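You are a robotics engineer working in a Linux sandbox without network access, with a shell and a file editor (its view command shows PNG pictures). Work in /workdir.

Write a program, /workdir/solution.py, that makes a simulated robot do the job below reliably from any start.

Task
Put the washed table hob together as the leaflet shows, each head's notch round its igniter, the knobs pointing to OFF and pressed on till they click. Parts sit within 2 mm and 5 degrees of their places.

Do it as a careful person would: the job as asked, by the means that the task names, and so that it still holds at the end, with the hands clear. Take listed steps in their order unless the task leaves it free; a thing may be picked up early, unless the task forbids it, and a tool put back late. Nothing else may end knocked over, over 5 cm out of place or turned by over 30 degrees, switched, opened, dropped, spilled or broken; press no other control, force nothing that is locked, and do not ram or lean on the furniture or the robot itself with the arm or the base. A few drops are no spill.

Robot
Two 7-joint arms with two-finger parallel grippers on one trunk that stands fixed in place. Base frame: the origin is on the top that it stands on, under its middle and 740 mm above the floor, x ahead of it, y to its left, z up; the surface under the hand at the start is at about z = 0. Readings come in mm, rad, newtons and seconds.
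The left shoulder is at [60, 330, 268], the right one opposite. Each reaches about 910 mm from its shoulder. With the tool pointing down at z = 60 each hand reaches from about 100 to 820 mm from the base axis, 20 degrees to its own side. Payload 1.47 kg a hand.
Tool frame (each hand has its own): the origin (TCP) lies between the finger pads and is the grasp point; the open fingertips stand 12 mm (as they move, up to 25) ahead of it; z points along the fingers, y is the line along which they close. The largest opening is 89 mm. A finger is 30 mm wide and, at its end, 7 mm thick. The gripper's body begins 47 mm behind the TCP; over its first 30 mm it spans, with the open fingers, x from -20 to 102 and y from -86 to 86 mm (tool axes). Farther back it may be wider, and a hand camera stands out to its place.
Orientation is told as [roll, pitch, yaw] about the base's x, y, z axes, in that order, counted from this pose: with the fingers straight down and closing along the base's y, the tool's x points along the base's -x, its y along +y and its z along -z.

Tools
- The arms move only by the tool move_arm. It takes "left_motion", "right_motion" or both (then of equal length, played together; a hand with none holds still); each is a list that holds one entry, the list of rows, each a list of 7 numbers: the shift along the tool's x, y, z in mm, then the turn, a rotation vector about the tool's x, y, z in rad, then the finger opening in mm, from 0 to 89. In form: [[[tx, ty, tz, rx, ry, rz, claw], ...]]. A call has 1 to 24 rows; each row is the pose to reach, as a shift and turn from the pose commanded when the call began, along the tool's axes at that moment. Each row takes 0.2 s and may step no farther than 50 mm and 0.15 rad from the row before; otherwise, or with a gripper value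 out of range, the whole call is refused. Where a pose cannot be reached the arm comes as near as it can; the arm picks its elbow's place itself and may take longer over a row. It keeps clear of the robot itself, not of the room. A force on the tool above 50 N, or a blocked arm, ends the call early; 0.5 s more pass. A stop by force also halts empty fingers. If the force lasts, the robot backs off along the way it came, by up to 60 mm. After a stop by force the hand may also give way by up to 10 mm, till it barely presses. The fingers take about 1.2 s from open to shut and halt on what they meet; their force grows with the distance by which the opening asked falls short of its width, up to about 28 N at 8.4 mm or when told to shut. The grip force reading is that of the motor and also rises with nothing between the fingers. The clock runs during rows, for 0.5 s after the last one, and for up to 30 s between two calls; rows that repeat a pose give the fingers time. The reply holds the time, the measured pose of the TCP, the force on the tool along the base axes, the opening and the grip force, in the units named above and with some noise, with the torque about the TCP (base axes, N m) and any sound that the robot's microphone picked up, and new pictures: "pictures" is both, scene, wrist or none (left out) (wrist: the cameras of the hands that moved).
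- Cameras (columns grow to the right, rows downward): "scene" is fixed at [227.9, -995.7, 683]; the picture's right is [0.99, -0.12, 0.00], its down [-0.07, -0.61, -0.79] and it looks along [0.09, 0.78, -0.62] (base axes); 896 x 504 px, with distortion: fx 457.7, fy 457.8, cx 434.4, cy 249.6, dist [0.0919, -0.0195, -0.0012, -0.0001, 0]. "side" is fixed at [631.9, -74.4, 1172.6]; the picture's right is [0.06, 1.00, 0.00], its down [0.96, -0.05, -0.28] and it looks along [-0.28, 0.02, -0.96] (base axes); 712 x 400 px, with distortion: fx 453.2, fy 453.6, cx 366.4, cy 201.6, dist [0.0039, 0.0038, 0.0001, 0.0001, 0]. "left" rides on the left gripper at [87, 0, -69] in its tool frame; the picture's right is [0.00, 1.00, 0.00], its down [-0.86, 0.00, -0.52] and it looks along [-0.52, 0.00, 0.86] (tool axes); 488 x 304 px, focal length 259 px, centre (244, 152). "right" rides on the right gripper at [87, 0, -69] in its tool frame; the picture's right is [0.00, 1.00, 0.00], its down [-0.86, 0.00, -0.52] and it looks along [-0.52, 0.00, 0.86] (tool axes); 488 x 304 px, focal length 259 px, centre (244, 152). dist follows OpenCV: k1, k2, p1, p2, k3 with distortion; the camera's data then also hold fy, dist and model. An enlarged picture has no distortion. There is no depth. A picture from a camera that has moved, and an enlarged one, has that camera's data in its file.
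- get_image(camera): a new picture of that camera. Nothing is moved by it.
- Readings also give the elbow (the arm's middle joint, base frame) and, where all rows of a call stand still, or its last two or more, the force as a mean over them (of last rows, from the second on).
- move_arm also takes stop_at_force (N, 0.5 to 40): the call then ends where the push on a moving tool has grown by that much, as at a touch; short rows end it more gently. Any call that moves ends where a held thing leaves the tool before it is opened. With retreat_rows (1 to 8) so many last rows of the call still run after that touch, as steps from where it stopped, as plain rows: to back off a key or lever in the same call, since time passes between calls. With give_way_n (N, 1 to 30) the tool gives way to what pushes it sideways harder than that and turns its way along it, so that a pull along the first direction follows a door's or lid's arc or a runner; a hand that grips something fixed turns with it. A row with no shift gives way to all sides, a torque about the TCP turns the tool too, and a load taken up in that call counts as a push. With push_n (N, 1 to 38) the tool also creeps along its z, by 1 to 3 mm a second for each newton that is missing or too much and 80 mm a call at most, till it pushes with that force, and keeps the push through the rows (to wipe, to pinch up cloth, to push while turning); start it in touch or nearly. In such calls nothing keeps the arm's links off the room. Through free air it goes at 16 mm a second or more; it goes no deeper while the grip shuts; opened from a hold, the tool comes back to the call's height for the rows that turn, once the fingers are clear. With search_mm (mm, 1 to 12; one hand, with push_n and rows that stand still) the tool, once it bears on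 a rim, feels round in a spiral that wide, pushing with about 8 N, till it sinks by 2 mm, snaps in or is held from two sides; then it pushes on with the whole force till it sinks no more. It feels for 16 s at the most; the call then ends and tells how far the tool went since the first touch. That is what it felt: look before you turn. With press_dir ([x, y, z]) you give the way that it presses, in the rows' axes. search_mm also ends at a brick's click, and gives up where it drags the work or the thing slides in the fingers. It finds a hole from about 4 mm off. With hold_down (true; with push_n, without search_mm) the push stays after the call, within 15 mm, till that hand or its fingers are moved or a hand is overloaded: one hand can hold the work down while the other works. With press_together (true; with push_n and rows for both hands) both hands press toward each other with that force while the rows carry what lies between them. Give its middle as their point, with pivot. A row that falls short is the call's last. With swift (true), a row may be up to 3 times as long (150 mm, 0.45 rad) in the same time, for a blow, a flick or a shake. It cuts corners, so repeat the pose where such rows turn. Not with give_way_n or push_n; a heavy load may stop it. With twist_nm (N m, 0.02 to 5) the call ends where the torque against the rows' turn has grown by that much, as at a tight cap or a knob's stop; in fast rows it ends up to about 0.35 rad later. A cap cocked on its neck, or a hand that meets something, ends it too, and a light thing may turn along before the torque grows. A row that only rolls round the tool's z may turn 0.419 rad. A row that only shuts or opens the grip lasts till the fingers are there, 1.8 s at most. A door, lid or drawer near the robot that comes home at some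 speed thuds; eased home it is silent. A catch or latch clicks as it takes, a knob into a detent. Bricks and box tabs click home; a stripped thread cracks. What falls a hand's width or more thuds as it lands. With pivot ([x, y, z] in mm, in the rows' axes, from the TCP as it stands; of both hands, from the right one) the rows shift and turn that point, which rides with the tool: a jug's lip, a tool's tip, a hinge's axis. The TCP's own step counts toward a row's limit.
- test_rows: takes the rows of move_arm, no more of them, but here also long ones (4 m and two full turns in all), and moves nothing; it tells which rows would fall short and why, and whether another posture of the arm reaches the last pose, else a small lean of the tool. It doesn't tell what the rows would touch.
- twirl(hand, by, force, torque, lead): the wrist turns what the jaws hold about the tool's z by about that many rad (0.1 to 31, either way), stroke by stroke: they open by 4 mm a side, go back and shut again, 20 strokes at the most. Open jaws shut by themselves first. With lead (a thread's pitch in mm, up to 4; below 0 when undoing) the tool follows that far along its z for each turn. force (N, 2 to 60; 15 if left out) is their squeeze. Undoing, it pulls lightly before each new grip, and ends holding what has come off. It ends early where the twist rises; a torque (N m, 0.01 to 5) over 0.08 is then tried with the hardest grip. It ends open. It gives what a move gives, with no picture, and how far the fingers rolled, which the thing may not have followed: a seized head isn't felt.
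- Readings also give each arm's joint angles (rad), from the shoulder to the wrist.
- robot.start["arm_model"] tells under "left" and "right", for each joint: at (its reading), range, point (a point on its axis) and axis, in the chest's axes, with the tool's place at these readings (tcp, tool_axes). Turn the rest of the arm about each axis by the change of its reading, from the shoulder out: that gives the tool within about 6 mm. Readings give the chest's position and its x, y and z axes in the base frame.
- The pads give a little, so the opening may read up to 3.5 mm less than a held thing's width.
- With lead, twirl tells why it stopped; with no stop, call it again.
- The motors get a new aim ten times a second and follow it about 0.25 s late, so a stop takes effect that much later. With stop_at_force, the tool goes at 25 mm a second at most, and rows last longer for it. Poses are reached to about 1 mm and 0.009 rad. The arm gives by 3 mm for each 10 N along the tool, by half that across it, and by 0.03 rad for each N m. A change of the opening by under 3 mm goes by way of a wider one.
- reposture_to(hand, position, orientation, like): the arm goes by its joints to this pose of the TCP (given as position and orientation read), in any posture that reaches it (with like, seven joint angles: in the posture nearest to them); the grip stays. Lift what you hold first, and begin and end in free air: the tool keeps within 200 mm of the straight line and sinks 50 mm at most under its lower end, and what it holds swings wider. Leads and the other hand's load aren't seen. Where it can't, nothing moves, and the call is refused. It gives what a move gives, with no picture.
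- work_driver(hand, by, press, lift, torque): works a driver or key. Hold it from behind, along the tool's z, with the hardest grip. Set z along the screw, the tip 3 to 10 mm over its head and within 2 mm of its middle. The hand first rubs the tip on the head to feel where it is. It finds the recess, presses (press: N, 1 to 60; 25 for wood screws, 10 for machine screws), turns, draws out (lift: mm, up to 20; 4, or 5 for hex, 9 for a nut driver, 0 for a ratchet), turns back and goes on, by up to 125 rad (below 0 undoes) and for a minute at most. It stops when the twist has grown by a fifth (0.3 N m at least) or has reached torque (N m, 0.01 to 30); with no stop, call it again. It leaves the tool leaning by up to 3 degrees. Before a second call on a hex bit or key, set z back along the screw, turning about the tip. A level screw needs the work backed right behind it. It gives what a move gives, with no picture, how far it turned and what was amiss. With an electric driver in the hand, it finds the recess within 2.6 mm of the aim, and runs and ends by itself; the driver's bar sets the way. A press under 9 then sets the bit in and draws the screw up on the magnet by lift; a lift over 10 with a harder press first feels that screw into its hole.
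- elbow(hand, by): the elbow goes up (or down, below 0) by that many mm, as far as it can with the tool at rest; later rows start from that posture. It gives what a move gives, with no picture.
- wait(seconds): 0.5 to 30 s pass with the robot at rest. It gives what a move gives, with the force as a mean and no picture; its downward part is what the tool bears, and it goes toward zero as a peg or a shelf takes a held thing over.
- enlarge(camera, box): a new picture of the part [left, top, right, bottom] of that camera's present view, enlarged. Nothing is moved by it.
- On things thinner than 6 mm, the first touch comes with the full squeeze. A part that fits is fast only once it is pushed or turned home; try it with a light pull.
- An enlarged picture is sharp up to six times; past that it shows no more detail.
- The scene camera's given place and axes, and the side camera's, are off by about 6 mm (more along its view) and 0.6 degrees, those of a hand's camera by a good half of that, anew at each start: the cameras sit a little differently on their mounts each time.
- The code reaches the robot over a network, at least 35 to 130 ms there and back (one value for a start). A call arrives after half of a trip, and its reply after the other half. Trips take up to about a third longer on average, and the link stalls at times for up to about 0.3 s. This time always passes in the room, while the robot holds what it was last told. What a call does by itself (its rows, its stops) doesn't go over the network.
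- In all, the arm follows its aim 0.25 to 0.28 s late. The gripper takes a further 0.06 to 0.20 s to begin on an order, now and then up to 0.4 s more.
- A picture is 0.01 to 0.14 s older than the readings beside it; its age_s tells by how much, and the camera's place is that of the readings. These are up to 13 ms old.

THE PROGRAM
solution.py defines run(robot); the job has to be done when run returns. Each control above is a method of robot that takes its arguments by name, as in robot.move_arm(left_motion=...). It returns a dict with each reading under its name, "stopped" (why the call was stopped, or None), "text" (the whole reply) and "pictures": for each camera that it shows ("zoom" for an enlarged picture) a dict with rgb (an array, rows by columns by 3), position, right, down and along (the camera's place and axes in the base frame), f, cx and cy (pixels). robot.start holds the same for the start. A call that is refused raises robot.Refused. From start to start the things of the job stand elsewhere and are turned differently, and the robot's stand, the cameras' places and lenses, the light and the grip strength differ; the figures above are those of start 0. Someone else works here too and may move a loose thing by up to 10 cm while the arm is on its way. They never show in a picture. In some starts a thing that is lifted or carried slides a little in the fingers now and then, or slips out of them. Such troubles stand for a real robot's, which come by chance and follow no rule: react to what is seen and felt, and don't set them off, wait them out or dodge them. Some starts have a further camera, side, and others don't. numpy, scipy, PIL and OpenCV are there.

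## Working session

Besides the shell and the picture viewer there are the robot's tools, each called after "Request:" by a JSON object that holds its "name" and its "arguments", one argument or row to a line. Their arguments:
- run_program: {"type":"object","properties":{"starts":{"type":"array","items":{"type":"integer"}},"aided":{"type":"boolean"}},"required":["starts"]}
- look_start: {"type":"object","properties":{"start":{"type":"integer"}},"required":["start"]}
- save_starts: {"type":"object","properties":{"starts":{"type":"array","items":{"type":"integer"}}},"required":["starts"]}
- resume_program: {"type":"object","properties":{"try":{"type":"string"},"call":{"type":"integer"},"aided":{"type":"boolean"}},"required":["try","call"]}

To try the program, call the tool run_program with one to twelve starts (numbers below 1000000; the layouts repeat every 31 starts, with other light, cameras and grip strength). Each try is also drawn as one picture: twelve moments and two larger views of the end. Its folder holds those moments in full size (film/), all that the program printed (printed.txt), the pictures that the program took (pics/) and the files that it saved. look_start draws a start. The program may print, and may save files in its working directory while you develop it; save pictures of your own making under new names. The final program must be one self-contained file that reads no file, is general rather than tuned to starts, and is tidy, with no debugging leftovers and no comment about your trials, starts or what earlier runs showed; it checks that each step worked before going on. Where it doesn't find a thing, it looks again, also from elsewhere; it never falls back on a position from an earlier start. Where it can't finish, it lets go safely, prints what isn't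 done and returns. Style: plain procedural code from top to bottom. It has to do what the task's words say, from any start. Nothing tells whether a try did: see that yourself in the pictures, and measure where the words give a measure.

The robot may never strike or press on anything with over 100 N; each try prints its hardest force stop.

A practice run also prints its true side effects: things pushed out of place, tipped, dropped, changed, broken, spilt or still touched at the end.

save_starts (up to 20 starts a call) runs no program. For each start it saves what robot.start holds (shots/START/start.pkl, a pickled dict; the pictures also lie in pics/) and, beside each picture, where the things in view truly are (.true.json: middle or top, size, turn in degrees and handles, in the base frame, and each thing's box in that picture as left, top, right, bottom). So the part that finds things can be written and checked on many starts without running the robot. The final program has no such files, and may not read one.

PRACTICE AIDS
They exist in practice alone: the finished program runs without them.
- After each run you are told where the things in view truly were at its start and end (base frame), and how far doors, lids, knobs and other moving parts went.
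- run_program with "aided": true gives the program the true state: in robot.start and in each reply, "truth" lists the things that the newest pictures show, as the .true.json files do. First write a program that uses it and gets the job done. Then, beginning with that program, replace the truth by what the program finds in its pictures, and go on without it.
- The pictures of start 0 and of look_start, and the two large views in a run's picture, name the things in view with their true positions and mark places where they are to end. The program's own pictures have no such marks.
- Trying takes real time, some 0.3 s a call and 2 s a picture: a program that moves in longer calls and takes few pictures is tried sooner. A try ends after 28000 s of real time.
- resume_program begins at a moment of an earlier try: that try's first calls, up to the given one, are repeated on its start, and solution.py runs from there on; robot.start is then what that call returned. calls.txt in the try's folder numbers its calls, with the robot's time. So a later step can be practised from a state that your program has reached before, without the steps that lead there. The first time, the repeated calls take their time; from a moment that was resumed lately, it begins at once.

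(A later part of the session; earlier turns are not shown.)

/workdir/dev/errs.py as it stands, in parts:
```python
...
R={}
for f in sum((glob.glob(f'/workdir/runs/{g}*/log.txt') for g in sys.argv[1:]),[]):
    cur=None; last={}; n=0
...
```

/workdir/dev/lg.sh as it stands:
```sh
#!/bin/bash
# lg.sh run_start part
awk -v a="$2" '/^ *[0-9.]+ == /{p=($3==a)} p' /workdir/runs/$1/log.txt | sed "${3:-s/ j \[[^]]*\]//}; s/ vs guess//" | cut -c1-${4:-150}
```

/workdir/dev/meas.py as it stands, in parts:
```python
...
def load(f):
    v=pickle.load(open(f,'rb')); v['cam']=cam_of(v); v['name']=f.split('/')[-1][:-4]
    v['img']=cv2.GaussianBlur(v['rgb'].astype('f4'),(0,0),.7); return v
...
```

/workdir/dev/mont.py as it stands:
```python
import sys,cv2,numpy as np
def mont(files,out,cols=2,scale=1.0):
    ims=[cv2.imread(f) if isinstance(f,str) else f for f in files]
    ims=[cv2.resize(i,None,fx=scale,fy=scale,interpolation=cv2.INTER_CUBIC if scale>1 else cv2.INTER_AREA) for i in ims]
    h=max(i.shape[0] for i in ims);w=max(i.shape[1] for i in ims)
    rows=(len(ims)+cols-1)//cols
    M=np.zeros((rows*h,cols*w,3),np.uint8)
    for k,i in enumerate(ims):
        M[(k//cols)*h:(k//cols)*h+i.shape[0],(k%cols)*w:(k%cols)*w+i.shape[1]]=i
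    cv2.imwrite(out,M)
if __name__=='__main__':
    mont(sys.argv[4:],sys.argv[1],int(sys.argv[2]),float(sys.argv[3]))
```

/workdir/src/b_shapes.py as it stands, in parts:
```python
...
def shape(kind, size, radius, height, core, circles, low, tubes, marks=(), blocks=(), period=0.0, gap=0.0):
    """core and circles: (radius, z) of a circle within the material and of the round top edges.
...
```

Request:
{"name": "run_program", "arguments": {
  "starts": [200,201,202,203,204,205,206,207,208,209,210,211]
}}

```text
start 200: the program ran to its end; ended at 595 s after 451 calls; force stops 0; side effects: none; picture: runs/029_start200/film.png
truly, at the start (base frame, mm): table hob body middle [344.0, -150.0, 40.0], turned -90.0 degrees; large spill dish middle [123.0, 121.0, 8.0], turned 75.0 degrees; large burner head middle [111.0, -557.0, 12.0], turned -47.0 degrees; large flame ring middle [631.0, 155.0, 6.0], turned -146.0 degrees; large burner cap middle [452.0, -396.0, 8.0], turned -75.0 degrees; large pan support middle [495.0, -591.0, 28.0], turned -170.0 degrees; small spill dish middle [292.0, -453.0, 8.0], turned -104.0 degrees; small burner head middle [450.0, 278.0, 12.0], turned -33.0 degrees; small flame ring middle [160.0, -402.0, 6.0], turned 86.0 degrees; small burner cap middle [358.0, 341.0, 8.0], turned -52.0 degrees; small pan support middle [424.0, 146.0, 28.0], turned 110.0 degrees; hob knob middle [242.0, 100.0, 14.0], turned -172.0 degrees; hob knob middle [371.0, -675.0, 14.0], turned -107.0 degrees; table hob leaflet middle [677.0, -194.0, 133.0], turned -91.0 degrees
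truly, at the end (base frame, mm): table hob body middle [344.0, -150.0, 40.0], turned -90.0 degrees; large spill dish middle [363.0, -64.0, 70.0], turned 103.0 degrees; large burner head middle [363.0, -65.0, 75.0], turned -90.0 degrees; large flame ring middle [363.0, -65.0, 88.0], turned -176.0 degrees; large burner cap middle [362.0, -65.0, 96.0], turned 70.0 degrees; large pan support middle [363.0, -64.0, 90.0], turned -90.0 degrees; small spill dish middle [363.0, -242.0, 70.0], turned -59.0 degrees; small burner head middle [363.0, -242.0, 75.0], turned -90.0 degrees; small flame ring middle [363.0, -242.0, 88.0], turned 146.0 degrees; small burner cap middle [363.0, -242.0, 96.0], turned -112.0 degrees; small pan support middle [363.0, -241.0, 90.0], turned 90.0 degrees; hob knob middle [246.0, -65.0, 79.0], turned -90.0 degrees; hob knob middle [246.0, -242.0, 79.0], turned -90.0 degrees
The hob is put together.
search:Lcap Lcap:2picks repost refusals 0

start 201: the program ran to its end; ended at 655 s after 491 calls; force stops 0; side effects: none; picture: runs/029_start201/film.png
truly, at the start (base frame, mm): table hob body middle [307.0, -164.0, 40.0], turned -175.0 degrees; large spill dish middle [174.0, 180.0, 8.0], turned 56.0 degrees; large burner head middle [329.0, -586.0, 12.0], turned -81.0 degrees; large flame ring middle [426.0, 311.0, 6.0], turned -14.0 degrees; large burner cap middle [449.0, -581.0, 8.0], turned 3.0 degrees; large pan support middle [463.0, -417.0, 28.0], turned -91.0 degrees; small spill dish middle [213.0, -406.0, 8.0], turned -138.0 degrees; small burner head middle [544.0, 295.0, 12.0], turned -11.0 degrees; small flame ring middle [210.0, -639.0, 6.0], turned 78.0 degrees; small burner cap middle [166.0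, 35.0, 8.0], turned -82.0 degrees; small pan support middle [367.0, 164.0, 28.0], turned -78.0 degrees; hob knob middle [688.0, 122.0, 14.0], turned -156.0 degrees; hob knob middle [637.0, -416.0, 14.0], turned 23.0 degrees; table hob leaflet middle [686.0, -151.0, 133.0], turned -90.0 degrees
truly, at the end (base frame, mm): table hob body middle [307.0, -164.0, 40.0], turned -175.0 degrees; large spill dish middle [393.0, -175.0, 70.0], turned 32.0 degrees; large burner head middle [393.0, -175.0, 75.0], turned -174.0 degrees; large flame ring middle [392.0, -174.0, 88.0], turned -51.0 degrees; large burner cap middle [392.0, -174.0, 96.0], turned 54.0 degrees; large pan support middle [393.0, -175.0, 90.0], turned -85.0 degrees; small spill dish middle [217.0, -192.0, 70.0], turned -12.0 degrees; small burner head middle [217.0, -192.0, 75.0], turned -174.0 degrees; small flame ring middle [217.0, -192.0, 88.0], turned -172.0 degrees; small burner cap middle [218.0, -193.0, 96.0], turned -107.0 degrees; small pan support middle [217.0, -192.0, 90.0], turned -84.0 degrees; hob knob middle [382.0, -59.0, 79.0], turned -175.0 degrees; hob knob middle [206.0, -76.0, 79.0], turned -175.0 degrees
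The hob is put together.
search:Lring Lring:2picks press:knob press:knob knob:2picks repost refusals 0

start 202: the program ran to its end; ended at 671 s after 523 calls; force stops 0; side effects: none; picture: runs/029_start202/film.png
truly, at the start (base frame, mm): table hob body middle [309.0, 78.0, 40.0], turned -3.0 degrees; large spill dish middle [216.0, 328.0, 8.0], turned -76.0 degrees; large burner head middle [283.0, -298.0, 12.0], turned 167.0 degrees; large flame ring middle [326.0, 547.0, 6.0], turned -53.0 degrees; large burner cap middle [702.0, -273.0, 8.0], turned -90.0 degrees; large pan support middle [422.0, -222.0, 28.0], turned -15.0 degrees; small spill dish middle [240.0, -160.0, 8.0], turned 92.0 degrees; small burner head middle [452.0, 512.0, 12.0], turned -128.0 degrees; small flame ring middle [567.0, -296.0, 6.0], turned 137.0 degrees; small burner cap middle [618.0, 478.0, 8.0], turned -78.0 degrees; small pan support middle [490.0, 346.0, 28.0], turned -115.0 degrees; hob knob middle [263.0, 467.0, 14.0], turned -84.0 degrees; hob knob middle [126.0, -223.0, 14.0], turned -68.0 degrees; table hob leaflet middle [686.0, 77.0, 133.0], turned -91.0 degrees
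truly, at the end (base frame, mm): table hob body middle [309.0, 78.0, 40.0], turned -3.0 degrees; large spill dish middle [225.0, 101.0, 70.0], turned 141.0 degrees; large burner head middle [225.0, 101.0, 75.0], turned -3.0 degrees; large flame ring middle [226.0, 100.0, 88.0], turned -142.0 degrees; large burner cap middle [225.0, 100.0, 96.0], turned -93.0 degrees; large pan support middle [226.0, 100.0, 90.0], turned -3.0 degrees; small spill dish middle [402.0, 92.0, 70.0], turned 104.0 degrees; small burner head middle [402.0, 92.0, 75.0], turned -3.0 degrees; small flame ring middle [402.0, 92.0, 88.0], turned -166.0 degrees; small burner cap middle [402.0, 92.0, 96.0], turned -126.0 degrees; small pan support middle [403.0, 91.0, 90.0], turned -93.0 degrees; hob knob middle [396.0, -25.0, 79.0], turned -3.0 degrees; hob knob middle [219.0, -16.0, 79.0], turned -4.0 degrees
The hob is put together.
SLIP:Ldish search:Ldish Ldish:2picks search:Sdish Sdish:2picks press:Shead press:knob press:knob knob:2picks refusals 0

start 203: the program ran to its end; ended at 606 s after 430 calls; force stops 0; side effects: none; picture: runs/029_start203/film.png
truly, at the start (base frame, mm): table hob body middle [344.0, -100.0, 40.0], turned -90.0 degrees; large spill dish middle [274.0, 174.0, 8.0], turned -79.0 degrees; large burner head middle [440.0, -520.0, 12.0], turned -86.0 degrees; large flame ring middle [327.0, 337.0, 6.0], turned 80.0 degrees; large burner cap middle [678.0, -370.0, 8.0], turned 14.0 degrees; large pan support middle [432.0, -387.0, 28.0], turned -178.0 degrees; small spill dish middle [231.0, -434.0, 8.0], turned 73.0 degrees; small burner head middle [302.0, 407.0, 12.0], turned 178.0 degrees; small flame ring middle [341.0, -538.0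, 6.0], turned 104.0 degrees; small burner cap middle [87.0, 132.0, 8.0], turned 21.0 degrees; small pan support middle [464.0, 206.0, 28.0], turned -100.0 degrees; hob knob middle [581.0, 261.0, 14.0], turned 144.0 degrees; hob knob middle [239.0, -584.0, 14.0], turned -173.0 degrees; table hob leaflet middle [656.0, -46.0, 133.0], turned -87.0 degrees
truly, at the end (base frame, mm): table hob body middle [344.0, -100.0, 40.0], turned -90.0 degrees; large spill dish middle [362.0, -15.0, 70.0], turned -109.0 degrees; large burner head middle [364.0, -15.0, 75.0], turned -90.0 degrees; large flame ring middle [363.0, -16.0, 88.0], turned 35.0 degrees; large burner cap middle [362.0, -15.0, 96.0], turned 29.0 degrees; large pan support middle [362.0, -15.0, 90.0], turned -90.0 degrees; small spill dish middle [363.0, -192.0, 70.0], turned 118.0 degrees; small burner head middle [363.0, -192.0, 75.0], turned -88.0 degrees; small flame ring middle [362.0, -192.0, 88.0], turned 164.0 degrees; small burner cap middle [362.0, -193.0, 96.0], turned 34.0 degrees; small pan support middle [364.0, -192.0, 90.0], turned -180.0 degrees; hob knob middle [246.0, -15.0, 79.0], turned -90.0 degrees; hob knob middle [246.0, -192.0, 79.0], turned -90.0 degrees
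The hob is put together.
SLIP:Scap press:Scap repost press:knob refusals 0

start 204: the program ran to its end; ended at 693 s after 512 calls; force stops 0; side effects: none; picture: runs/029_start204/film.png
truly, at the start (base frame, mm): table hob body middle [344.0, 0.0, 40.0], turned -90.0 degrees; large spill dish middle [288.0, 270.0, 8.0], turned -65.0 degrees; large burner head middle [215.0, -376.0, 12.0], turned -54.0 degrees; large flame ring middle [478.0, 416.0, 6.0], turned 168.0 degrees; large burner cap middle [416.0, -478.0, 8.0], turned 173.0 degrees; large pan support middle [626.0, -378.0, 28.0], turned -141.0 degrees; small spill dish middle [141.0, -210.0, 8.0], turned 101.0 degrees; small burner head middle [116.0, 143.0, 12.0], turned 30.0 degrees; small flame ring middle [363.0, -293.0, 6.0], turned 104.0 degrees; small burner cap middle [336.0, 490.0, 8.0], turned 101.0 degrees; small pan support middle [451.0, 279.0, 28.0], turned -102.0 degrees; hob knob middle [526.0, 168.0, 14.0], turned -173.0 degrees; hob knob middle [371.0, -374.0, 14.0], turned 79.0 degrees; table hob leaflet middle [662.0, 10.0, 133.0], turned -89.0 degrees
truly, at the end (base frame, mm): table hob body middle [344.0, 0.0, 40.0], turned -90.0 degrees; large spill dish middle [364.0, 85.0, 70.0], turned -109.0 degrees; large burner head middle [363.0, 85.0, 75.0], turned -90.0 degrees; large flame ring middle [363.0, 85.0, 88.0], turned 109.0 degrees; large burner cap middle [363.0, 86.0, 96.0], turned -111.0 degrees; large pan support middle [363.0, 86.0, 90.0], turned -90.0 degrees; small spill dish middle [363.0, -92.0, 70.0], turned -4.0 degrees; small burner head middle [363.0, -93.0, 75.0], turned -90.0 degrees; small flame ring middle [363.0, -92.0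, 88.0], turned 163.0 degrees; small burner cap middle [363.0, -91.0, 96.0], turned 11.0 degrees; small pan support middle [363.0, -92.0, 90.0], turned -180.0 degrees; hob knob middle [246.0, -92.0, 79.0], turned -90.0 degrees; hob knob middle [246.0, 85.0, 79.0], turned -90.0 degrees
The hob is put together.
repost repost relay:Lhead Lhead:2picks Sring:2picks press:knob press:knob refusals 1

start 205: the program ran to its end; ended at 761 s after 556 calls; force stops 0; side effects: none; picture: runs/029_start205/film.png
truly, at the start (base frame, mm): table hob body middle [344.0, 50.0, 40.0], turned -90.0 degrees; large spill dish middle [228.0, 490.0, 8.0], turned 76.0 degrees; large burner head middle [168.0, -253.0, 12.0], turned 143.0 degrees; large flame ring middle [113.0, 232.0, 6.0], turned 14.0 degrees; large burner cap middle [336.0, -399.0, 8.0], turned -163.0 degrees; large pan support middle [466.0, -226.0, 28.0], turned -68.0 degrees; small spill dish middle [289.0, -240.0, 8.0], turned -103.0 degrees; small burner head middle [627.0, 279.0, 12.0], turned -158.0 degrees; small flame ring middle [173.0, -337.0, 6.0], turned 160.0 degrees; small burner cap middle [349.0, 500.0, 8.0], turned 124.0 degrees; small pan support middle [393.0, 335.0, 28.0], turned -107.0 degrees; hob knob middle [555.0, 357.0, 14.0], turned 157.0 degrees; hob knob middle [571.0, -392.0, 14.0], turned -139.0 degrees; table hob leaflet middle [691.0, -26.0, 133.0], turned -90.0 degrees
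truly, at the end (base frame, mm): table hob body middle [344.0, 50.0, 40.0], turned -90.0 degrees; large spill dish middle [364.0, 134.0, 70.0], turned 1.0 degrees; large burner head middle [364.0, 135.0, 75.0], turned -89.0 degrees; large flame ring middle [363.0, 135.0, 88.0], turned 44.0 degrees; large burner cap middle [362.0, 135.0, 96.0], turned -103.0 degrees; large pan support middle [364.0, 135.0, 90.0], turned -1.0 degrees; small spill dish middle [363.0, -42.0, 70.0], turned -88.0 degrees; small burner head middle [363.0, -42.0, 75.0], turned -90.0 degrees; small flame ring middle [363.0, -42.0, 88.0], turned -140.0 degrees; small burner cap middle [363.0, -42.0, 96.0], turned 35.0 degrees; small pan support middle [363.0, -42.0, 90.0], turned -180.0 degrees; hob knob middle [246.0, 135.0, 79.0], turned -90.0 degrees; hob knob middle [246.0, -42.0, 79.0], turned -90.0 degrees
The hob is put together.
repost SLIP:Lhead search:Lhead Lhead:2picks search:Shead press:Shead Shead:2picks repost SLIP:Scap search:Scap Scap:2picks repost Lsupport:2picks press:knob refusals 0

start 206: the program ran to its end; ended at 718 s after 524 calls; force stops 0; side effects: none; picture: runs/029_start206/film.png
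truly, at the start (base frame, mm): table hob body middle [345.0, 63.0, 40.0], turned 179.0 degrees; large spill dish middle [250.0, 316.0, 8.0], turned -32.0 degrees; large burner head middle [249.0, -301.0, 12.0], turned 149.0 degrees; large flame ring middle [35.0, 161.0, 6.0], turned -149.0 degrees; large burner cap middle [581.0, -382.0, 8.0], turned -177.0 degrees; large pan support middle [438.0, -272.0, 28.0], turned -49.0 degrees; small spill dish middle [155.0, -145.0, 8.0], turned -78.0 degrees; small burner head middle [612.0, 340.0, 12.0], turned -16.0 degrees; small flame ring middle [429.0, -418.0, 6.0], turned -135.0 degrees; small burner cap middle [436.0, 538.0, 8.0], turned -60.0 degrees; small pan support middle [446.0, 298.0, 28.0], turned -121.0 degrees; hob knob middle [531.0, 538.0, 14.0], turned -40.0 degrees; hob knob middle [639.0, -204.0, 14.0], turned 34.0 degrees; table hob leaflet middle [665.0, 72.0, 133.0], turned -86.0 degrees
truly, at the end (base frame, mm): table hob body middle [345.0, 63.0, 40.0], turned 179.0 degrees; large spill dish middle [429.0, 43.0, 70.0], turned -71.0 degrees; large burner head middle [430.0, 42.0, 75.0], turned 179.0 degrees; large flame ring middle [430.0, 42.0, 88.0], turned -119.0 degrees; large burner cap middle [430.0, 42.0, 96.0], turned -133.0 degrees; large pan support middle [429.0, 42.0, 90.0], turned -1.0 degrees; small spill dish middle [253.0, 46.0, 70.0], turned -49.0 degrees; small burner head middle [253.0, 46.0, 75.0], turned 178.0 degrees; small flame ring middle [253.0, 46.0, 88.0], turned -31.0 degrees; small burner cap middle [252.0, 46.0, 96.0], turned -148.0 degrees; small pan support middle [253.0, 47.0, 90.0], turned 179.0 degrees; hob knob middle [255.0, 163.0, 79.0], turned 178.0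 degrees; hob knob middle [432.0, 159.0, 79.0], turned -180.0 degrees
The hob is put together.
repost search:Lhead Lhead:2picks relay:Shead Shead:2picks press:Lsupport Lsupport:2picks refusals 0

start 207: the program ran to its end; ended at 668 s after 475 calls; force stops 0; side effects: none; picture: runs/029_start207/film.png
truly, at the start (base frame, mm): table hob body middle [344.0, 250.0, 40.0], turned -90.0 degrees; large spill dish middle [278.0, 558.0, 8.0], turned -91.0 degrees; large burner head middle [347.0, -265.0, 12.0], turned 74.0 degrees; large flame ring middle [594.0, 549.0, 6.0], turned -10.0 degrees; large burner cap middle [499.0, -168.0, 8.0], turned -89.0 degrees; large pan support middle [421.0, -24.0, 28.0], turned -72.0 degrees; small spill dish middle [137.0, 88.0, 8.0], turned -16.0 degrees; small burner head middle [476.0, 675.0, 12.0], turned 77.0 degrees; small flame ring middle [170.0, -136.0, 6.0], turned 97.0 degrees; small burner cap middle [94.0, 491.0, 8.0], turned 18.0 degrees; small pan support middle [440.0, 523.0, 28.0], turned -116.0 degrees; hob knob middle [511.0, 315.0, 14.0], turned -45.0 degrees; hob knob middle [691.0, -103.0, 14.0], turned -147.0 degrees; table hob leaflet middle [667.0, 261.0, 133.0], turned -87.0 degrees
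truly, at the end (base frame, mm): table hob body middle [344.0, 250.0, 40.0], turned -90.0 degrees; large spill dish middle [362.0, 335.0, 70.0], turned -137.0 degrees; large burner head middle [363.0, 335.0, 75.0], turned -89.0 degrees; large flame ring middle [362.0, 335.0, 88.0], turned -55.0 degrees; large burner cap middle [362.0, 335.0, 96.0], turned -45.0 degrees; large pan support middle [363.0, 335.0, 90.0], turned 0.0 degrees; small spill dish middle [363.0, 158.0, 70.0], turned 15.0 degrees; small burner head middle [363.0, 158.0, 75.0], turned -90.0 degrees; small flame ring middle [363.0, 158.0, 88.0], turned 97.0 degrees; small burner cap middle [364.0, 158.0, 96.0], turned -88.0 degrees; small pan support middle [363.0, 158.0, 90.0], turned -180.0 degrees; hob knob middle [246.0, 158.0, 79.0], turned -91.0 degrees; hob knob middle [246.0, 335.0, 79.0], turned -90.0 degrees; paprika tin middle [208.0, -825.0, 10.0], turned -78.0 degrees
The hob is put together.
repost press:Lhead relay:knob relay:knob press:knob knob:2picks refusals 0

start 208: the program ran to its end; ended at 656 s after 504 calls; force stops 0; side effects: none; picture: runs/029_start208/film.png
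truly, at the start (base frame, mm): table hob body middle [308.0, 67.0, 40.0], turned -175.0 degrees; large spill dish middle [210.0, 312.0, 8.0], turned 58.0 degrees; large burner head middle [213.0, -363.0, 12.0], turned -25.0 degrees; large flame ring middle [342.0, 558.0, 6.0], turned 107.0 degrees; large burner cap middle [609.0, -418.0, 8.0], turned -174.0 degrees; large pan support middle [323.0, -195.0, 28.0], turned -95.0 degrees; small spill dish middle [111.0, -159.0, 8.0], turned -88.0 degrees; small burner head middle [435.0, 482.0, 12.0], turned -99.0 degrees; small flame ring middle [453.0, -377.0, 6.0], turned -100.0 degrees; small burner cap middle [133.0, 504.0, 8.0], turned -74.0 degrees; small pan support middle [437.0, 358.0, 28.0], turned -12.0 degrees; hob knob middle [555.0, 389.0, 14.0], turned -122.0 degrees; hob knob middle [454.0, -238.0, 14.0], turned -72.0 degrees; table hob leaflet middle [675.0, 13.0, 133.0], turned -89.0 degrees
truly, at the end (base frame, mm): table hob body middle [308.0, 67.0, 40.0], turned -175.0 degrees; large spill dish middle [395.0, 55.0, 70.0], turned -43.0 degrees; large burner head middle [395.0, 55.0, 75.0], turned -174.0 degrees; large flame ring middle [394.0, 55.0, 88.0], turned 22.0 degrees; large burner cap middle [394.0, 55.0, 96.0], turned -125.0 degrees; large pan support middle [394.0, 55.0, 90.0], turned -85.0 degrees; small spill dish middle [218.0, 41.0, 70.0], turned -24.0 degrees; small burner head middle [218.0, 41.0, 75.0], turned -174.0 degrees; small flame ring middle [218.0, 41.0, 88.0], turned -21.0 degrees; small burner cap middle [218.0, 41.0, 96.0], turned 152.0 degrees; small pan support middle [218.0, 40.0, 90.0], turned -85.0 degrees; hob knob middle [208.0, 158.0, 79.0], turned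 -175.0 degrees; hob knob middle [385.0, 172.0, 79.0], turned -175.0 degrees
The hob is put together.
noroute: repost SLIP:Lhead search:Lhead Lhead:2picks press:Shead press:knob press:knob knob:2picks refusals 6

start 209: the program ran to its end; ended at 684 s after 534 calls; force stops 0; side effects: none; picture: runs/029_start209/film.png
truly, at the start (base frame, mm): table hob body middle [344.0, 50.0, 40.0], turned -90.0 degrees; large spill dish middle [212.0, 337.0, 8.0], turned -97.0 degrees; large burner head middle [562.0, -379.0, 12.0], turned -68.0 degrees; large flame ring middle [399.0, 464.0, 6.0], turned -32.0 degrees; large burner cap middle [548.0, -271.0, 8.0], turned 80.0 degrees; large pan support middle [415.0, -218.0, 28.0], turned -86.0 degrees; small spill dish middle [123.0, -174.0, 8.0], turned 98.0 degrees; small burner head middle [174.0, 500.0, 12.0], turned -175.0 degrees; small flame ring middle [451.0, -341.0, 6.0], turned 43.0 degrees; small burner cap middle [396.0, 552.0, 8.0], turned 165.0 degrees; small pan support middle [579.0, 393.0, 28.0], turned 53.0 degrees; hob knob middle [501.0, 551.0, 14.0], turned 87.0 degrees; hob knob middle [442.0, -460.0, 14.0], turned -35.0 degrees; table hob leaflet middle [672.0, 63.0, 133.0], turned -86.0 degrees
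truly, at the end (base frame, mm): table hob body middle [344.0, 50.0, 40.0], turned -90.0 degrees; large spill dish middle [363.0, 135.0, 70.0], turned 174.0 degrees; large burner head middle [363.0, 135.0, 75.0], turned -90.0 degrees; large flame ring middle [363.0, 135.0, 88.0], turned -111.0 degrees; large burner cap middle [363.0, 135.0, 96.0], turned 125.0 degrees; large pan support middle [363.0, 135.0, 90.0], turned 0.0 degrees; small spill dish middle [363.0, -42.0, 70.0], turned 129.0 degrees; small burner head middle [364.0, -42.0, 75.0], turned -90.0 degrees; small flame ring middle [363.0, -42.0, 88.0], turned 117.0 degrees; small burner cap middle [363.0, -42.0, 96.0], turned 78.0 degrees; small pan support middle [363.0, -43.0, 90.0], turned 0.0 degrees; hob knob middle [246.0, 135.0, 79.0], turned -90.0 degrees; hob knob middle [246.0, -42.0, 79.0], turned -91.0 degrees
The hob is put together.
repost SLIP:Shead search:Shead Shead:2picks repost SLIP:Scap search:Scap Scap:2picks press:knob knob:2picks refusals 0

start 210: the program ran to its end; ended at 575 s after 439 calls; force stops 0; side effects: none; picture: runs/029_start210/film.png
truly, at the start (base frame, mm): table hob body middle [334.0, 166.0, 40.0], turned -179.0 degrees; large spill dish middle [217.0, 423.0, 8.0], turned 74.0 degrees; large burner head middle [313.0, -329.0, 12.0], turned 134.0 degrees; large flame ring middle [77.0, 560.0, 6.0], turned 86.0 degrees; large burner cap middle [531.0, -353.0, 8.0], turned -67.0 degrees; large pan support middle [450.0, -143.0, 28.0], turned -67.0 degrees; small spill dish middle [274.0, -50.0, 8.0], turned 17.0 degrees; small burner head middle [188.0, 550.0, 12.0], turned 32.0 degrees; small flame ring middle [230.0, -290.0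, 6.0], turned 116.0 degrees; small burner cap middle [413.0, 633.0, 8.0], turned -47.0 degrees; small pan support middle [416.0, 408.0, 28.0], turned 105.0 degrees; hob knob middle [536.0, 557.0, 14.0], turned 12.0 degrees; hob knob middle [318.0, -237.0, 14.0], turned -46.0 degrees; table hob leaflet middle [642.0, 221.0, 133.0], turned -93.0 degrees
truly, at the end (base frame, mm): table hob body middle [334.0, 166.0, 40.0], turned -179.0 degrees; large spill dish middle [419.0, 148.0, 70.0], turned -15.0 degrees; large burner head middle [420.0, 148.0, 75.0], turned -179.0 degrees; large flame ring middle [420.0, 148.0, 88.0], turned -33.0 degrees; large burner cap middle [419.0, 147.0, 96.0], turned -6.0 degrees; large pan support middle [419.0, 149.0, 90.0], turned 1.0 degrees; small spill dish middle [243.0, 146.0, 70.0], turned 33.0 degrees; small burner head middle [242.0, 145.0, 75.0], turned -179.0 degrees; small flame ring middle [242.0, 146.0, 88.0], turned 102.0 degrees; small pan support middle [243.0, 145.0, 90.0], turned 1.0 degrees; hob knob middle [240.0, 263.0, 79.0], turned -179.0 degrees; hob knob middle [417.0, 265.0, 79.0], turned -179.0 degrees
The hob is put together.
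noroute: repost press:knob refusals 2

start 211: the program ran to its end; ended at 577 s after 437 calls; force stops 0; side effects: none; picture: runs/029_start211/film.png
truly, at the start (base frame, mm): table hob body middle [294.0, -200.0, 40.0], turned -90.0 degrees; large spill dish middle [169.0, 81.0, 8.0], turned -37.0 degrees; large burner head middle [266.0, -652.0, 12.0], turned -91.0 degrees; large flame ring middle [261.0, 259.0, 6.0], turned 13.0 degrees; large burner cap middle [552.0, -597.0, 8.0], turned -89.0 degrees; large pan support middle [388.0, -477.0, 28.0], turned -65.0 degrees; small spill dish middle [195.0, -489.0, 8.0], turned -133.0 degrees; small burner head middle [621.0, 69.0, 12.0], turned -151.0 degrees; small flame ring middle [493.0, -670.0, 6.0], turned 176.0 degrees; small burner cap middle [95.0, 222.0, 8.0], turned 43.0 degrees; small pan support middle [387.0, 93.0, 28.0], turned -109.0 degrees; hob knob middle [493.0, 234.0, 14.0], turned -65.0 degrees; hob knob middle [527.0, -502.0, 14.0], turned -169.0 degrees; table hob leaflet middle [599.0, -228.0, 133.0], turned -91.0 degrees
truly, at the end (base frame, mm): table hob body middle [294.0, -200.0, 40.0], turned -90.0 degrees; large spill dish middle [312.0, -114.0, 70.0], turned -82.0 degrees; large burner head middle [313.0, -115.0, 75.0], turned -89.0 degrees; large flame ring middle [313.0, -116.0, 88.0], turned -33.0 degrees; large burner cap middle [313.0, -115.0, 96.0], turned -30.0 degrees; large pan support middle [314.0, -114.0, 90.0], turned 0.0 degrees; small spill dish middle [312.0, -291.0, 70.0], turned -89.0 degrees; small burner head middle [313.0, -292.0, 75.0], turned -90.0 degrees; small flame ring middle [313.0, -292.0, 88.0], turned -139.0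 degrees; small burner cap middle [313.0, -291.0, 96.0], turned 118.0 degrees; small pan support middle [313.0, -292.0, 90.0], turned -180.0 degrees; hob knob middle [196.0, -115.0, 79.0], turned -91.0 degrees; hob knob middle [196.0, -292.0, 79.0], turned -89.0 degrees
The hob is put together.
refusals 0
```

```bash
cd /workdir; ls runs/029_start210 runs/029_start210/film | head -40 | tr '\n' ' '; dev/lg.sh 029_start210 Scap; dev/lg.sh 029_start203 Scap; dev/lg.sh 029_start204 Sring; dev/lg.sh 029_start205 Lsupport; dev/lg.sh 029_start206 Lsupport
```

```text
runs/029_start210: calls.txt film film.png log.txt pics printed.txt s001.pkl s002.pkl s003.pkl s004.pkl s005.pkl s006.pkl s007.pkl s008.pkl s009.pkl s010.pkl s011.pkl s012.pkl s013.pkl s014.pkl s015.pkl s016.pkl s017.pkl s018.pkl s019.pkl s020.pkl s021.pkl s022.pkl s023.pkl s024.pkl s025.pkl s026.pkl s027.pkl s028.pkl s029.pkl s030.pkl s031.pkl s032.pkl s033.pkl  396.6 == Scap (410.7,633.2,0.0 y0.0 t0.0)
 411.3  plan left seat cost0.4 w45 (410.7,633.2,29.9 y-120.0 t0.0) roll199-> (242.2,145.6,117.9 y150.9 t0.0) roll196
 416.1   standing s063.pkl q0.94 (413.2,633.2,0.0 y-0.0 t0.0) [2.4 -0.0 0.0 |-0.0 0.0 -0.0]
 425.4   pick True w 44.8
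 431.9   held s065.pkl q0.89 w 44.8 slide(tool) [0.4 -0.0 -0.0 |-0.0 -1.3 -0.0]
 437.0   lowered short -0.1 xy err [ 0.5 -0.8] F [-0.7 -0.6  0.6] w 44.8
 440.3   lowered short 0.0 xy err [0.07 0.35] F [-0.1  0.7 -0.6] centred 3.3s False
 444.0   seated s066.pkl q0.94 (242.6,146.1,88.0 y-89.2 t0.0) [-0.5 0.4 0.0 |-0.0 0.0 -0.1]
 367.9 == Scap (87.5,130.5,0.0 y0.0 t0.0)
 379.4  plan left seat cost1.1 w45 (88.5,128.9,31.8 y120.0 t10.0) roll198-> (364.4,-193.4,119.8 y135.1 t10.0) roll194
 389.9    ! left (95.4,117.5,110.4 y119.9 t10.0) w 61.9 F [0.6 0.2 0.4] None {'left hand out of reach, approached as far as the arm can': 'row 1'}
 389.9    elbow left 1.5s [0.4, -1.0, 1.0, 2.8, 0.8, 1.4, -0.4] [1.1, -0.6, 0.3, 2.9, 0.3, 1.0, 0.1] z 440.2 530.5 tool [-0.3 -0.0 -0.2 |0.1 0.0 0.0]
 389.9   standing s063.pkl q0.97 (87.2,132.1,0.0 y0.0 t0.0) [-0.4 1.6 0.0 |0.0 0.0 0.0]
 399.4   pick True w 44.5
 404.0   held s065.pkl q0.66 w 44.5 slide(tool) [-0.5 0.4 0.1 |-0.4 0.4 0.1]
 405.6    ! left (364.5,-193.9,141.4 y134.9 t10.3) w 13.8 F [-0.7  0.5  1.2] stopped in row 1 (left hand): the held thing left the tool; the commanded
 405.6   lowered short 21.0 xy err [-0.3 -0.1] F [-0.7  0.5  1.2] w 13.8
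 423.6   press 9 {'search_mm': 3} moved [  5.1  -0.9 -11.4] F [-1.37  0.15  7.6 ]
 428.0   seated s066.pkl q0.89 (362.1,-193.2,88.0 y15.1 t0.0) [-1.2 -0.9 0.0 |0.0 0.0 0.1]
 359.2 == Sring (364.4,-291.2,-0.0 y-0.0 t0.0)
 371.1    ! left (60.3,639.4,357.2 y-90.2 t0.5) w 72.6 F [ 0.3 -0.3  0.3] None {'left hand out of reach, approached as far as the arm can': 'row 1'}
 371.1    elbow left 1.7s [-0.2, -1.0, -0.7, 2.1, -0.6, 1.8, 0.7] [-1.2, -0.6, -0.2, 2.2, -0.1, 1.5, 0.1] z 456.1 540.5 tool [0.3 0.6 0.1 |0.0 -0.0 0.
 371.1  plan right seat cost0.6 w43 (364.4,-291.2,25.8 y135.0 t0.0) roll128-> (363.0,-91.9,107.8 y-165.0 t0.0) roll157
 376.3   standing s059.pkl q0.89 (363.6,-292.6,0.0 y-0.0 t0.0) [-0.8 -1.4 0.0 |0.0 0.0 -0.0]
 386.2   pick True w 42.3
 388.9   held s061.pkl q0.93 w 42.3 slide(tool) [-0.2 -0.9 0.0 |-0.1 0.2 0.0]
 394.1   lowered short -0.3 xy err [0.1 0.1] F [-0.1  0.4  1.1] w 42.3
 394.1   lowered short 0.0 xy err [0.08 0.1 ] F [-0.1  0.4  1.1] centred 0.0s True
 397.6   seated s062.pkl q0.58 (366.9,-91.5,88.3 y59.9 t3.1) [2.3 -3.2 6.3 |-2.9 -0.9 -0.0]
 397.6  plan right seat cost0.0 w43 (365.6,-91.2,114.1 y-150.1 t3.1) roll170-> (363.0,-91.9,107.8 y-150.0 t0.0) roll172
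 401.7   seated s063.pkl q0.93 (364.0,-92.0,84.5 y59.9 t0.4) [-1.9 2.5 -3.6 |2.8 1.3 -0.0]
 411.3   pick True w 42.8
 412.4   held s065.pkl q0.92 w 42.8 slide(tool) [-0.5 1.0 1.9 |0.7 0.5 -0.0]
 417.2   lowered short 0.6 xy err [0.9 0.5] F [-0.4 -0.3  0.1] w 42.8
 418.0   lowered short 0.0 xy err [-0.15 -0.41] F [ 0.5  1.1 -0.5] centred 0.8s False
 421.7   seated s066.pkl q0.83 (362.5,-93.2,82.0 y60.0 t0.0) [-1.3 -0.2 0.0 |-0.0 0.0 0.0]
 558.5 == Lsupport (467.5,-225.0,-0.0 y22.1 t0.0)
 567.8    ! left (58.6,638.2,361.1 y-89.6 t0.2) w 88.9 F [-0.4 -0.2  0.1] None {'left hand out of reach, approached as far as the arm can': 'row 1'}
 567.8    elbow left 1.1s [-2.8, 1.4, 2.5, 2.0, -0.9, 2.3, 1.1] [-3.0, 1.2, 2.4, 2.1, -0.8, 2.0, 1.0] z 354.5 401.1 tool [-0.1 0.5 -0.2 |0.1 0.0 0.1]
 572.1   reposture left True [-3.0, 1.2, 2.4, 2.1, -0.8, 2.0, 1.0] [-1.5, -0.6, -0.0, 2.2, -0.0, 1.5, 0.0]
 572.1  plan right seat cost0.6 w38 (467.5,-225.0,69.3 y-157.9 t0.0) roll188-> (363.2,135.1,131.3 y-90.0 t0.0) roll213
 579.8   standing s083.pkl q0.77 (466.4,-226.0,0.0 y22.2 t0.0) [-1.3 -0.5 0.0 |-0.0 -0.0 0.1]
 589.7   pick True w 38.0
 594.1   held s085.pkl q0.53 w 38.0 slide(tool) [0.6 -0.1 3.5 |-2.7 -1.2 -1.7]
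 599.7   lowered short 1.5 xy err [0.5 0.3] F [ 0.8 -0.2 -1.1] w 38.0
 600.5   lowered short 0.0 xy err [-0.19 -0.11] F [-0.3 -0.1 -0.7] centred 0.8s False
 604.2   seated s086.pkl q0.68 (364.8,133.7,62.0 y88.3 t0.0) [-1.4 -1.6 -0.0 |-0.0 -0.0 -1.7]
 604.2  plan right seat cost0.1 w38 (364.8,133.7,131.3 y-91.7 t0.0) roll212-> (363.2,135.1,131.3 y-90.0 t0.0) roll213
 606.7   seated s087.pkl q0.67 (364.8,133.8,62.0 y88.1 t0.0) [0.1 -0.0 -0.0 |-0.0 0.0 -0.1]
 616.4   pick True w 38.0
 618.0   held s089.pkl q0.76 w 38.0 slide(tool) [0.2 -0.4 -0.0 |-0.1 0.0 -0.0]
 623.4   lowered short 0.1 xy err [-0. -0.] F [ 0.5 -0.2 -2.4] w 38.0
 623.4   lowered short 0.0 xy err [-0.02 -0.02] F [ 0.5 -0.2 -2.4] centred 0.0s True
 627.1   seated s090.pkl q0.71 (363.5,135.0,62.0 y89.5 t0.0) [-0.1 -0.4 0.0 |-0.0 -0.0 -0.4]
 498.6 == Lsupport (438.1,-271.7,-0.0 y41.2 t0.0)
 506.9  plan right seat cost0.6 w38 (438.1,-271.7,69.3 y131.2 t0.0) roll122-> (429.7,42.2,131.3 y178.8 t0.0) roll134
 514.5   standing s075.pkl q0.75 (437.6,-272.2,0.0 y41.1 t0.0) [-0.7 -0.0 0.0 |-0.0 0.0 -0.1]
 524.7   pick True w 38.0
 528.7   held s077.pkl q0.60 w 38.0 slide(tool) [1.5 0.5 -0.0 |-0.7 1.0 2.9]
 533.8   lowered short 3.7 xy err [-0.5  0.2] F [ 0.7 -0.3 -2.2] w 38.0
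 551.0   press 9 {'search_mm': 3} moved [-1.9 -0.3 -2. ] F [ 0.6  -0.49  5.26]
 556.0   seated s078.pkl q0.53 (426.7,41.7,62.0 y91.3 t0.0) [-0.6 3.0 -0.0 |-0.0 0.0 2.5]
 556.0  plan right seat cost0.2 w38 (426.7,41.7,131.3 y-178.7 t0.0) roll136-> (429.7,42.2,131.3 y178.8 t0.0) roll134
 558.4   seated s079.pkl q0.69 (426.5,41.6,62.0 y91.4 t0.0) [-0.1 0.1 -0.0 |0.0 0.0 0.1]
 568.3   pick True w 37.9
 569.8   held s081.pkl q0.71 w 37.9 slide(tool) [0.0 -0.8 -0.0 |0.0 -0.2 0.7]
 575.3   lowered short 0.3 xy err [-0.3 -0.3] F [ 0.4  0.6 -1.6] w 37.9
 576.1   lowered short 0.0 xy err [-0.35 -0.14] F [ 0.1  0.3 -3. ] centred 0.8s False
 579.5   seated s082.pkl q0.75 (429.4,41.9,62.0 y88.5 t0.0) [-0.3 0.4 0.0 |-0.0 0.0 -0.4]
```

View /workdir/runs/029_start210/film.png

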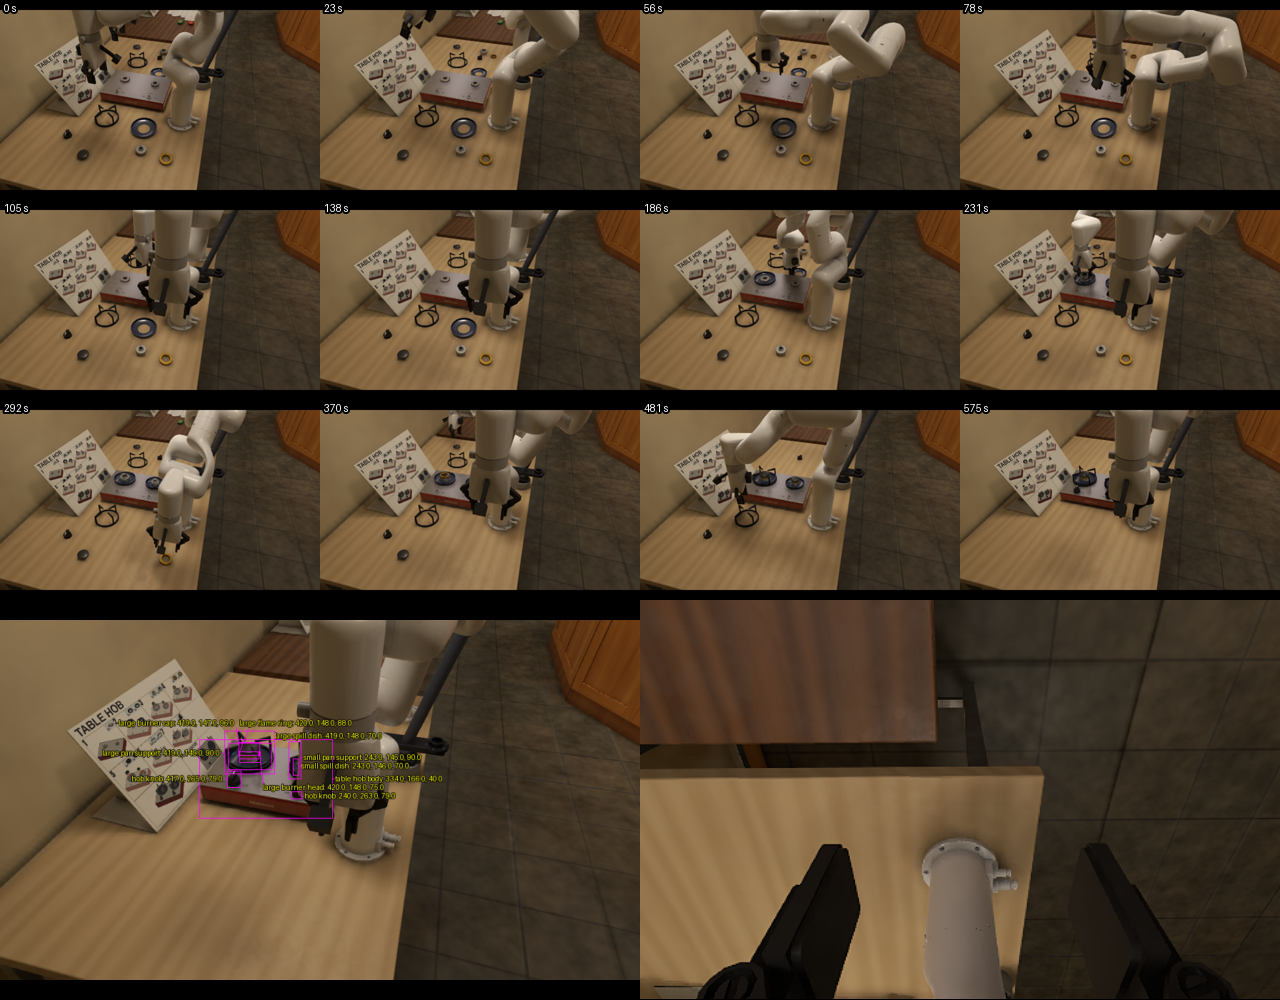

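```bash
cd /workdir/dev; cat errs.py; python3 errs.py 029; cat > ends.py <<'E'
# last close picture of each burner and knob of the given runs
from off import *
import re
ims=[]
for d in sorted(sum([glob.glob(f'/workdir/runs/{a}*') for a in sys.argv[1:]],[])):
    L=open(d+'/log.txt').read().split(' == ')[1:]
    for name,sec in [(s.split()[0],s) for s in L][-4:]:
        f=re.findall(r'seated (s\d+.pkl)',sec)[-1]; p=pickle.load(open(d+'/'+f,'rb'))
        im=p['rgb'][:,:,::-1]; h,w=im.shape[:2]; im=im[:,(w-h)//2:(w+h)//2]
        im=cv2.resize(np.clip(im*(130/im.mean())**0.7,0,255).astype('u1'),(190,190),interpolation=cv2.INTER_AREA).copy()
        cv2.putText(im,d.split('start')[1]+' '+name,(2,12),0,0.45,(0,255,255),1); ims.append(im)
mont(ims,'b.png',8)
E
python3 ends.py 029
```

```text
import re,glob,sys,numpy as np
R={}
for f in sum((glob.glob(f'/workdir/runs/{g}*/log.txt') for g in sys.argv[1:]),[]):
    cur=None; last={}; n=0
    for l in open(f):
        m=re.match(r' *[\d.]+ == (\w+)',l)
        if m: n+=1; cur=(m[1],n)
        m=re.search(r'seated \S+ q([\d.]+) \(.*vs guess \[([-\d.]+) ([-\d.]+) ([-\d.]+) \|([-\d.]+) ([-\d.]+) ([-\d.]+)\]',l)
        if m and cur not in last: last[cur]=[float(x) for x in m.groups()]
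    for (k,n),v in last.items(): R.setdefault(k.lstrip('LS'),[]).append((np.hypot(v[1],v[2]),abs(v[6]),f.split('/')[3],k))
for k,v in R.items():
    d=np.array([x[0] for x in v]); print(k,len(v),'median %.2f p90 %.2f'%(np.median(d),np.percentile(d,90)),[(round(float(x[0]),1),x[2],x[3]) for x in sorted(v)[::-1][:5]], 'yaw p95 %.1f'%np.percentile([x[1] for x in v],95))
dish 24 median 0.81 p90 1.22 [(1.3, '029_start205', 'Ldish'), (1.3, '029_start204', 'Ldish'), (1.2, '029_start200', 'Ldish'), (1.2, '029_start210', 'Ldish'), (1.1, '029_start208', 'Ldish')] yaw p95 4.1
head 24 median 0.47 p90 0.82 [(0.9, '029_start201', 'Shead'), (0.9, '029_start208', 'Shead'), (0.8, '029_start207', 'Lhead'), (0.8, '029_start208', 'Lhead'), (0.7, '029_start202', 'Shead')] yaw p95 1.2
ring 24 median 0.56 p90 1.02 [(3.9, '029_start204', 'Sring'), (1.7, '029_start201', 'Sring'), (1.1, '029_start211', 'Lring'), (0.9, '029_start203', 'Lring'), (0.9, '029_start205', 'Sring')] yaw p95 0.3
cap 24 median 0.64 p90 1.28 [(1.5, '029_start203', 'Scap'), (1.4, '029_start201', 'Scap'), (1.3, '029_start204', 'Lcap'), (1.2, '029_start201', 'Lcap'), (1.1, '029_start207', 'Lcap')] yaw p95 0.1
support 24 median 0.79 p90 1.62 [(3.1, '029_start206', 'Lsupport'), (2.1, '029_start205', 'Lsupport'), (1.8, '029_start202', 'Ssupport'), (1.3, '029_start202', 'Lsupport'), (1.2, '029_start206', 'Ssupport')] yaw p95 1.5
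knob 24 median 0.50 p90 0.87 [(1.6, '029_start208', 'knob'), (1.4, '029_start202', 'knob'), (0.9, '029_start200', 'knob'), (0.8, '029_start201', 'knob'), (0.7, '029_start206', 'knob')] yaw p95 1.8
```

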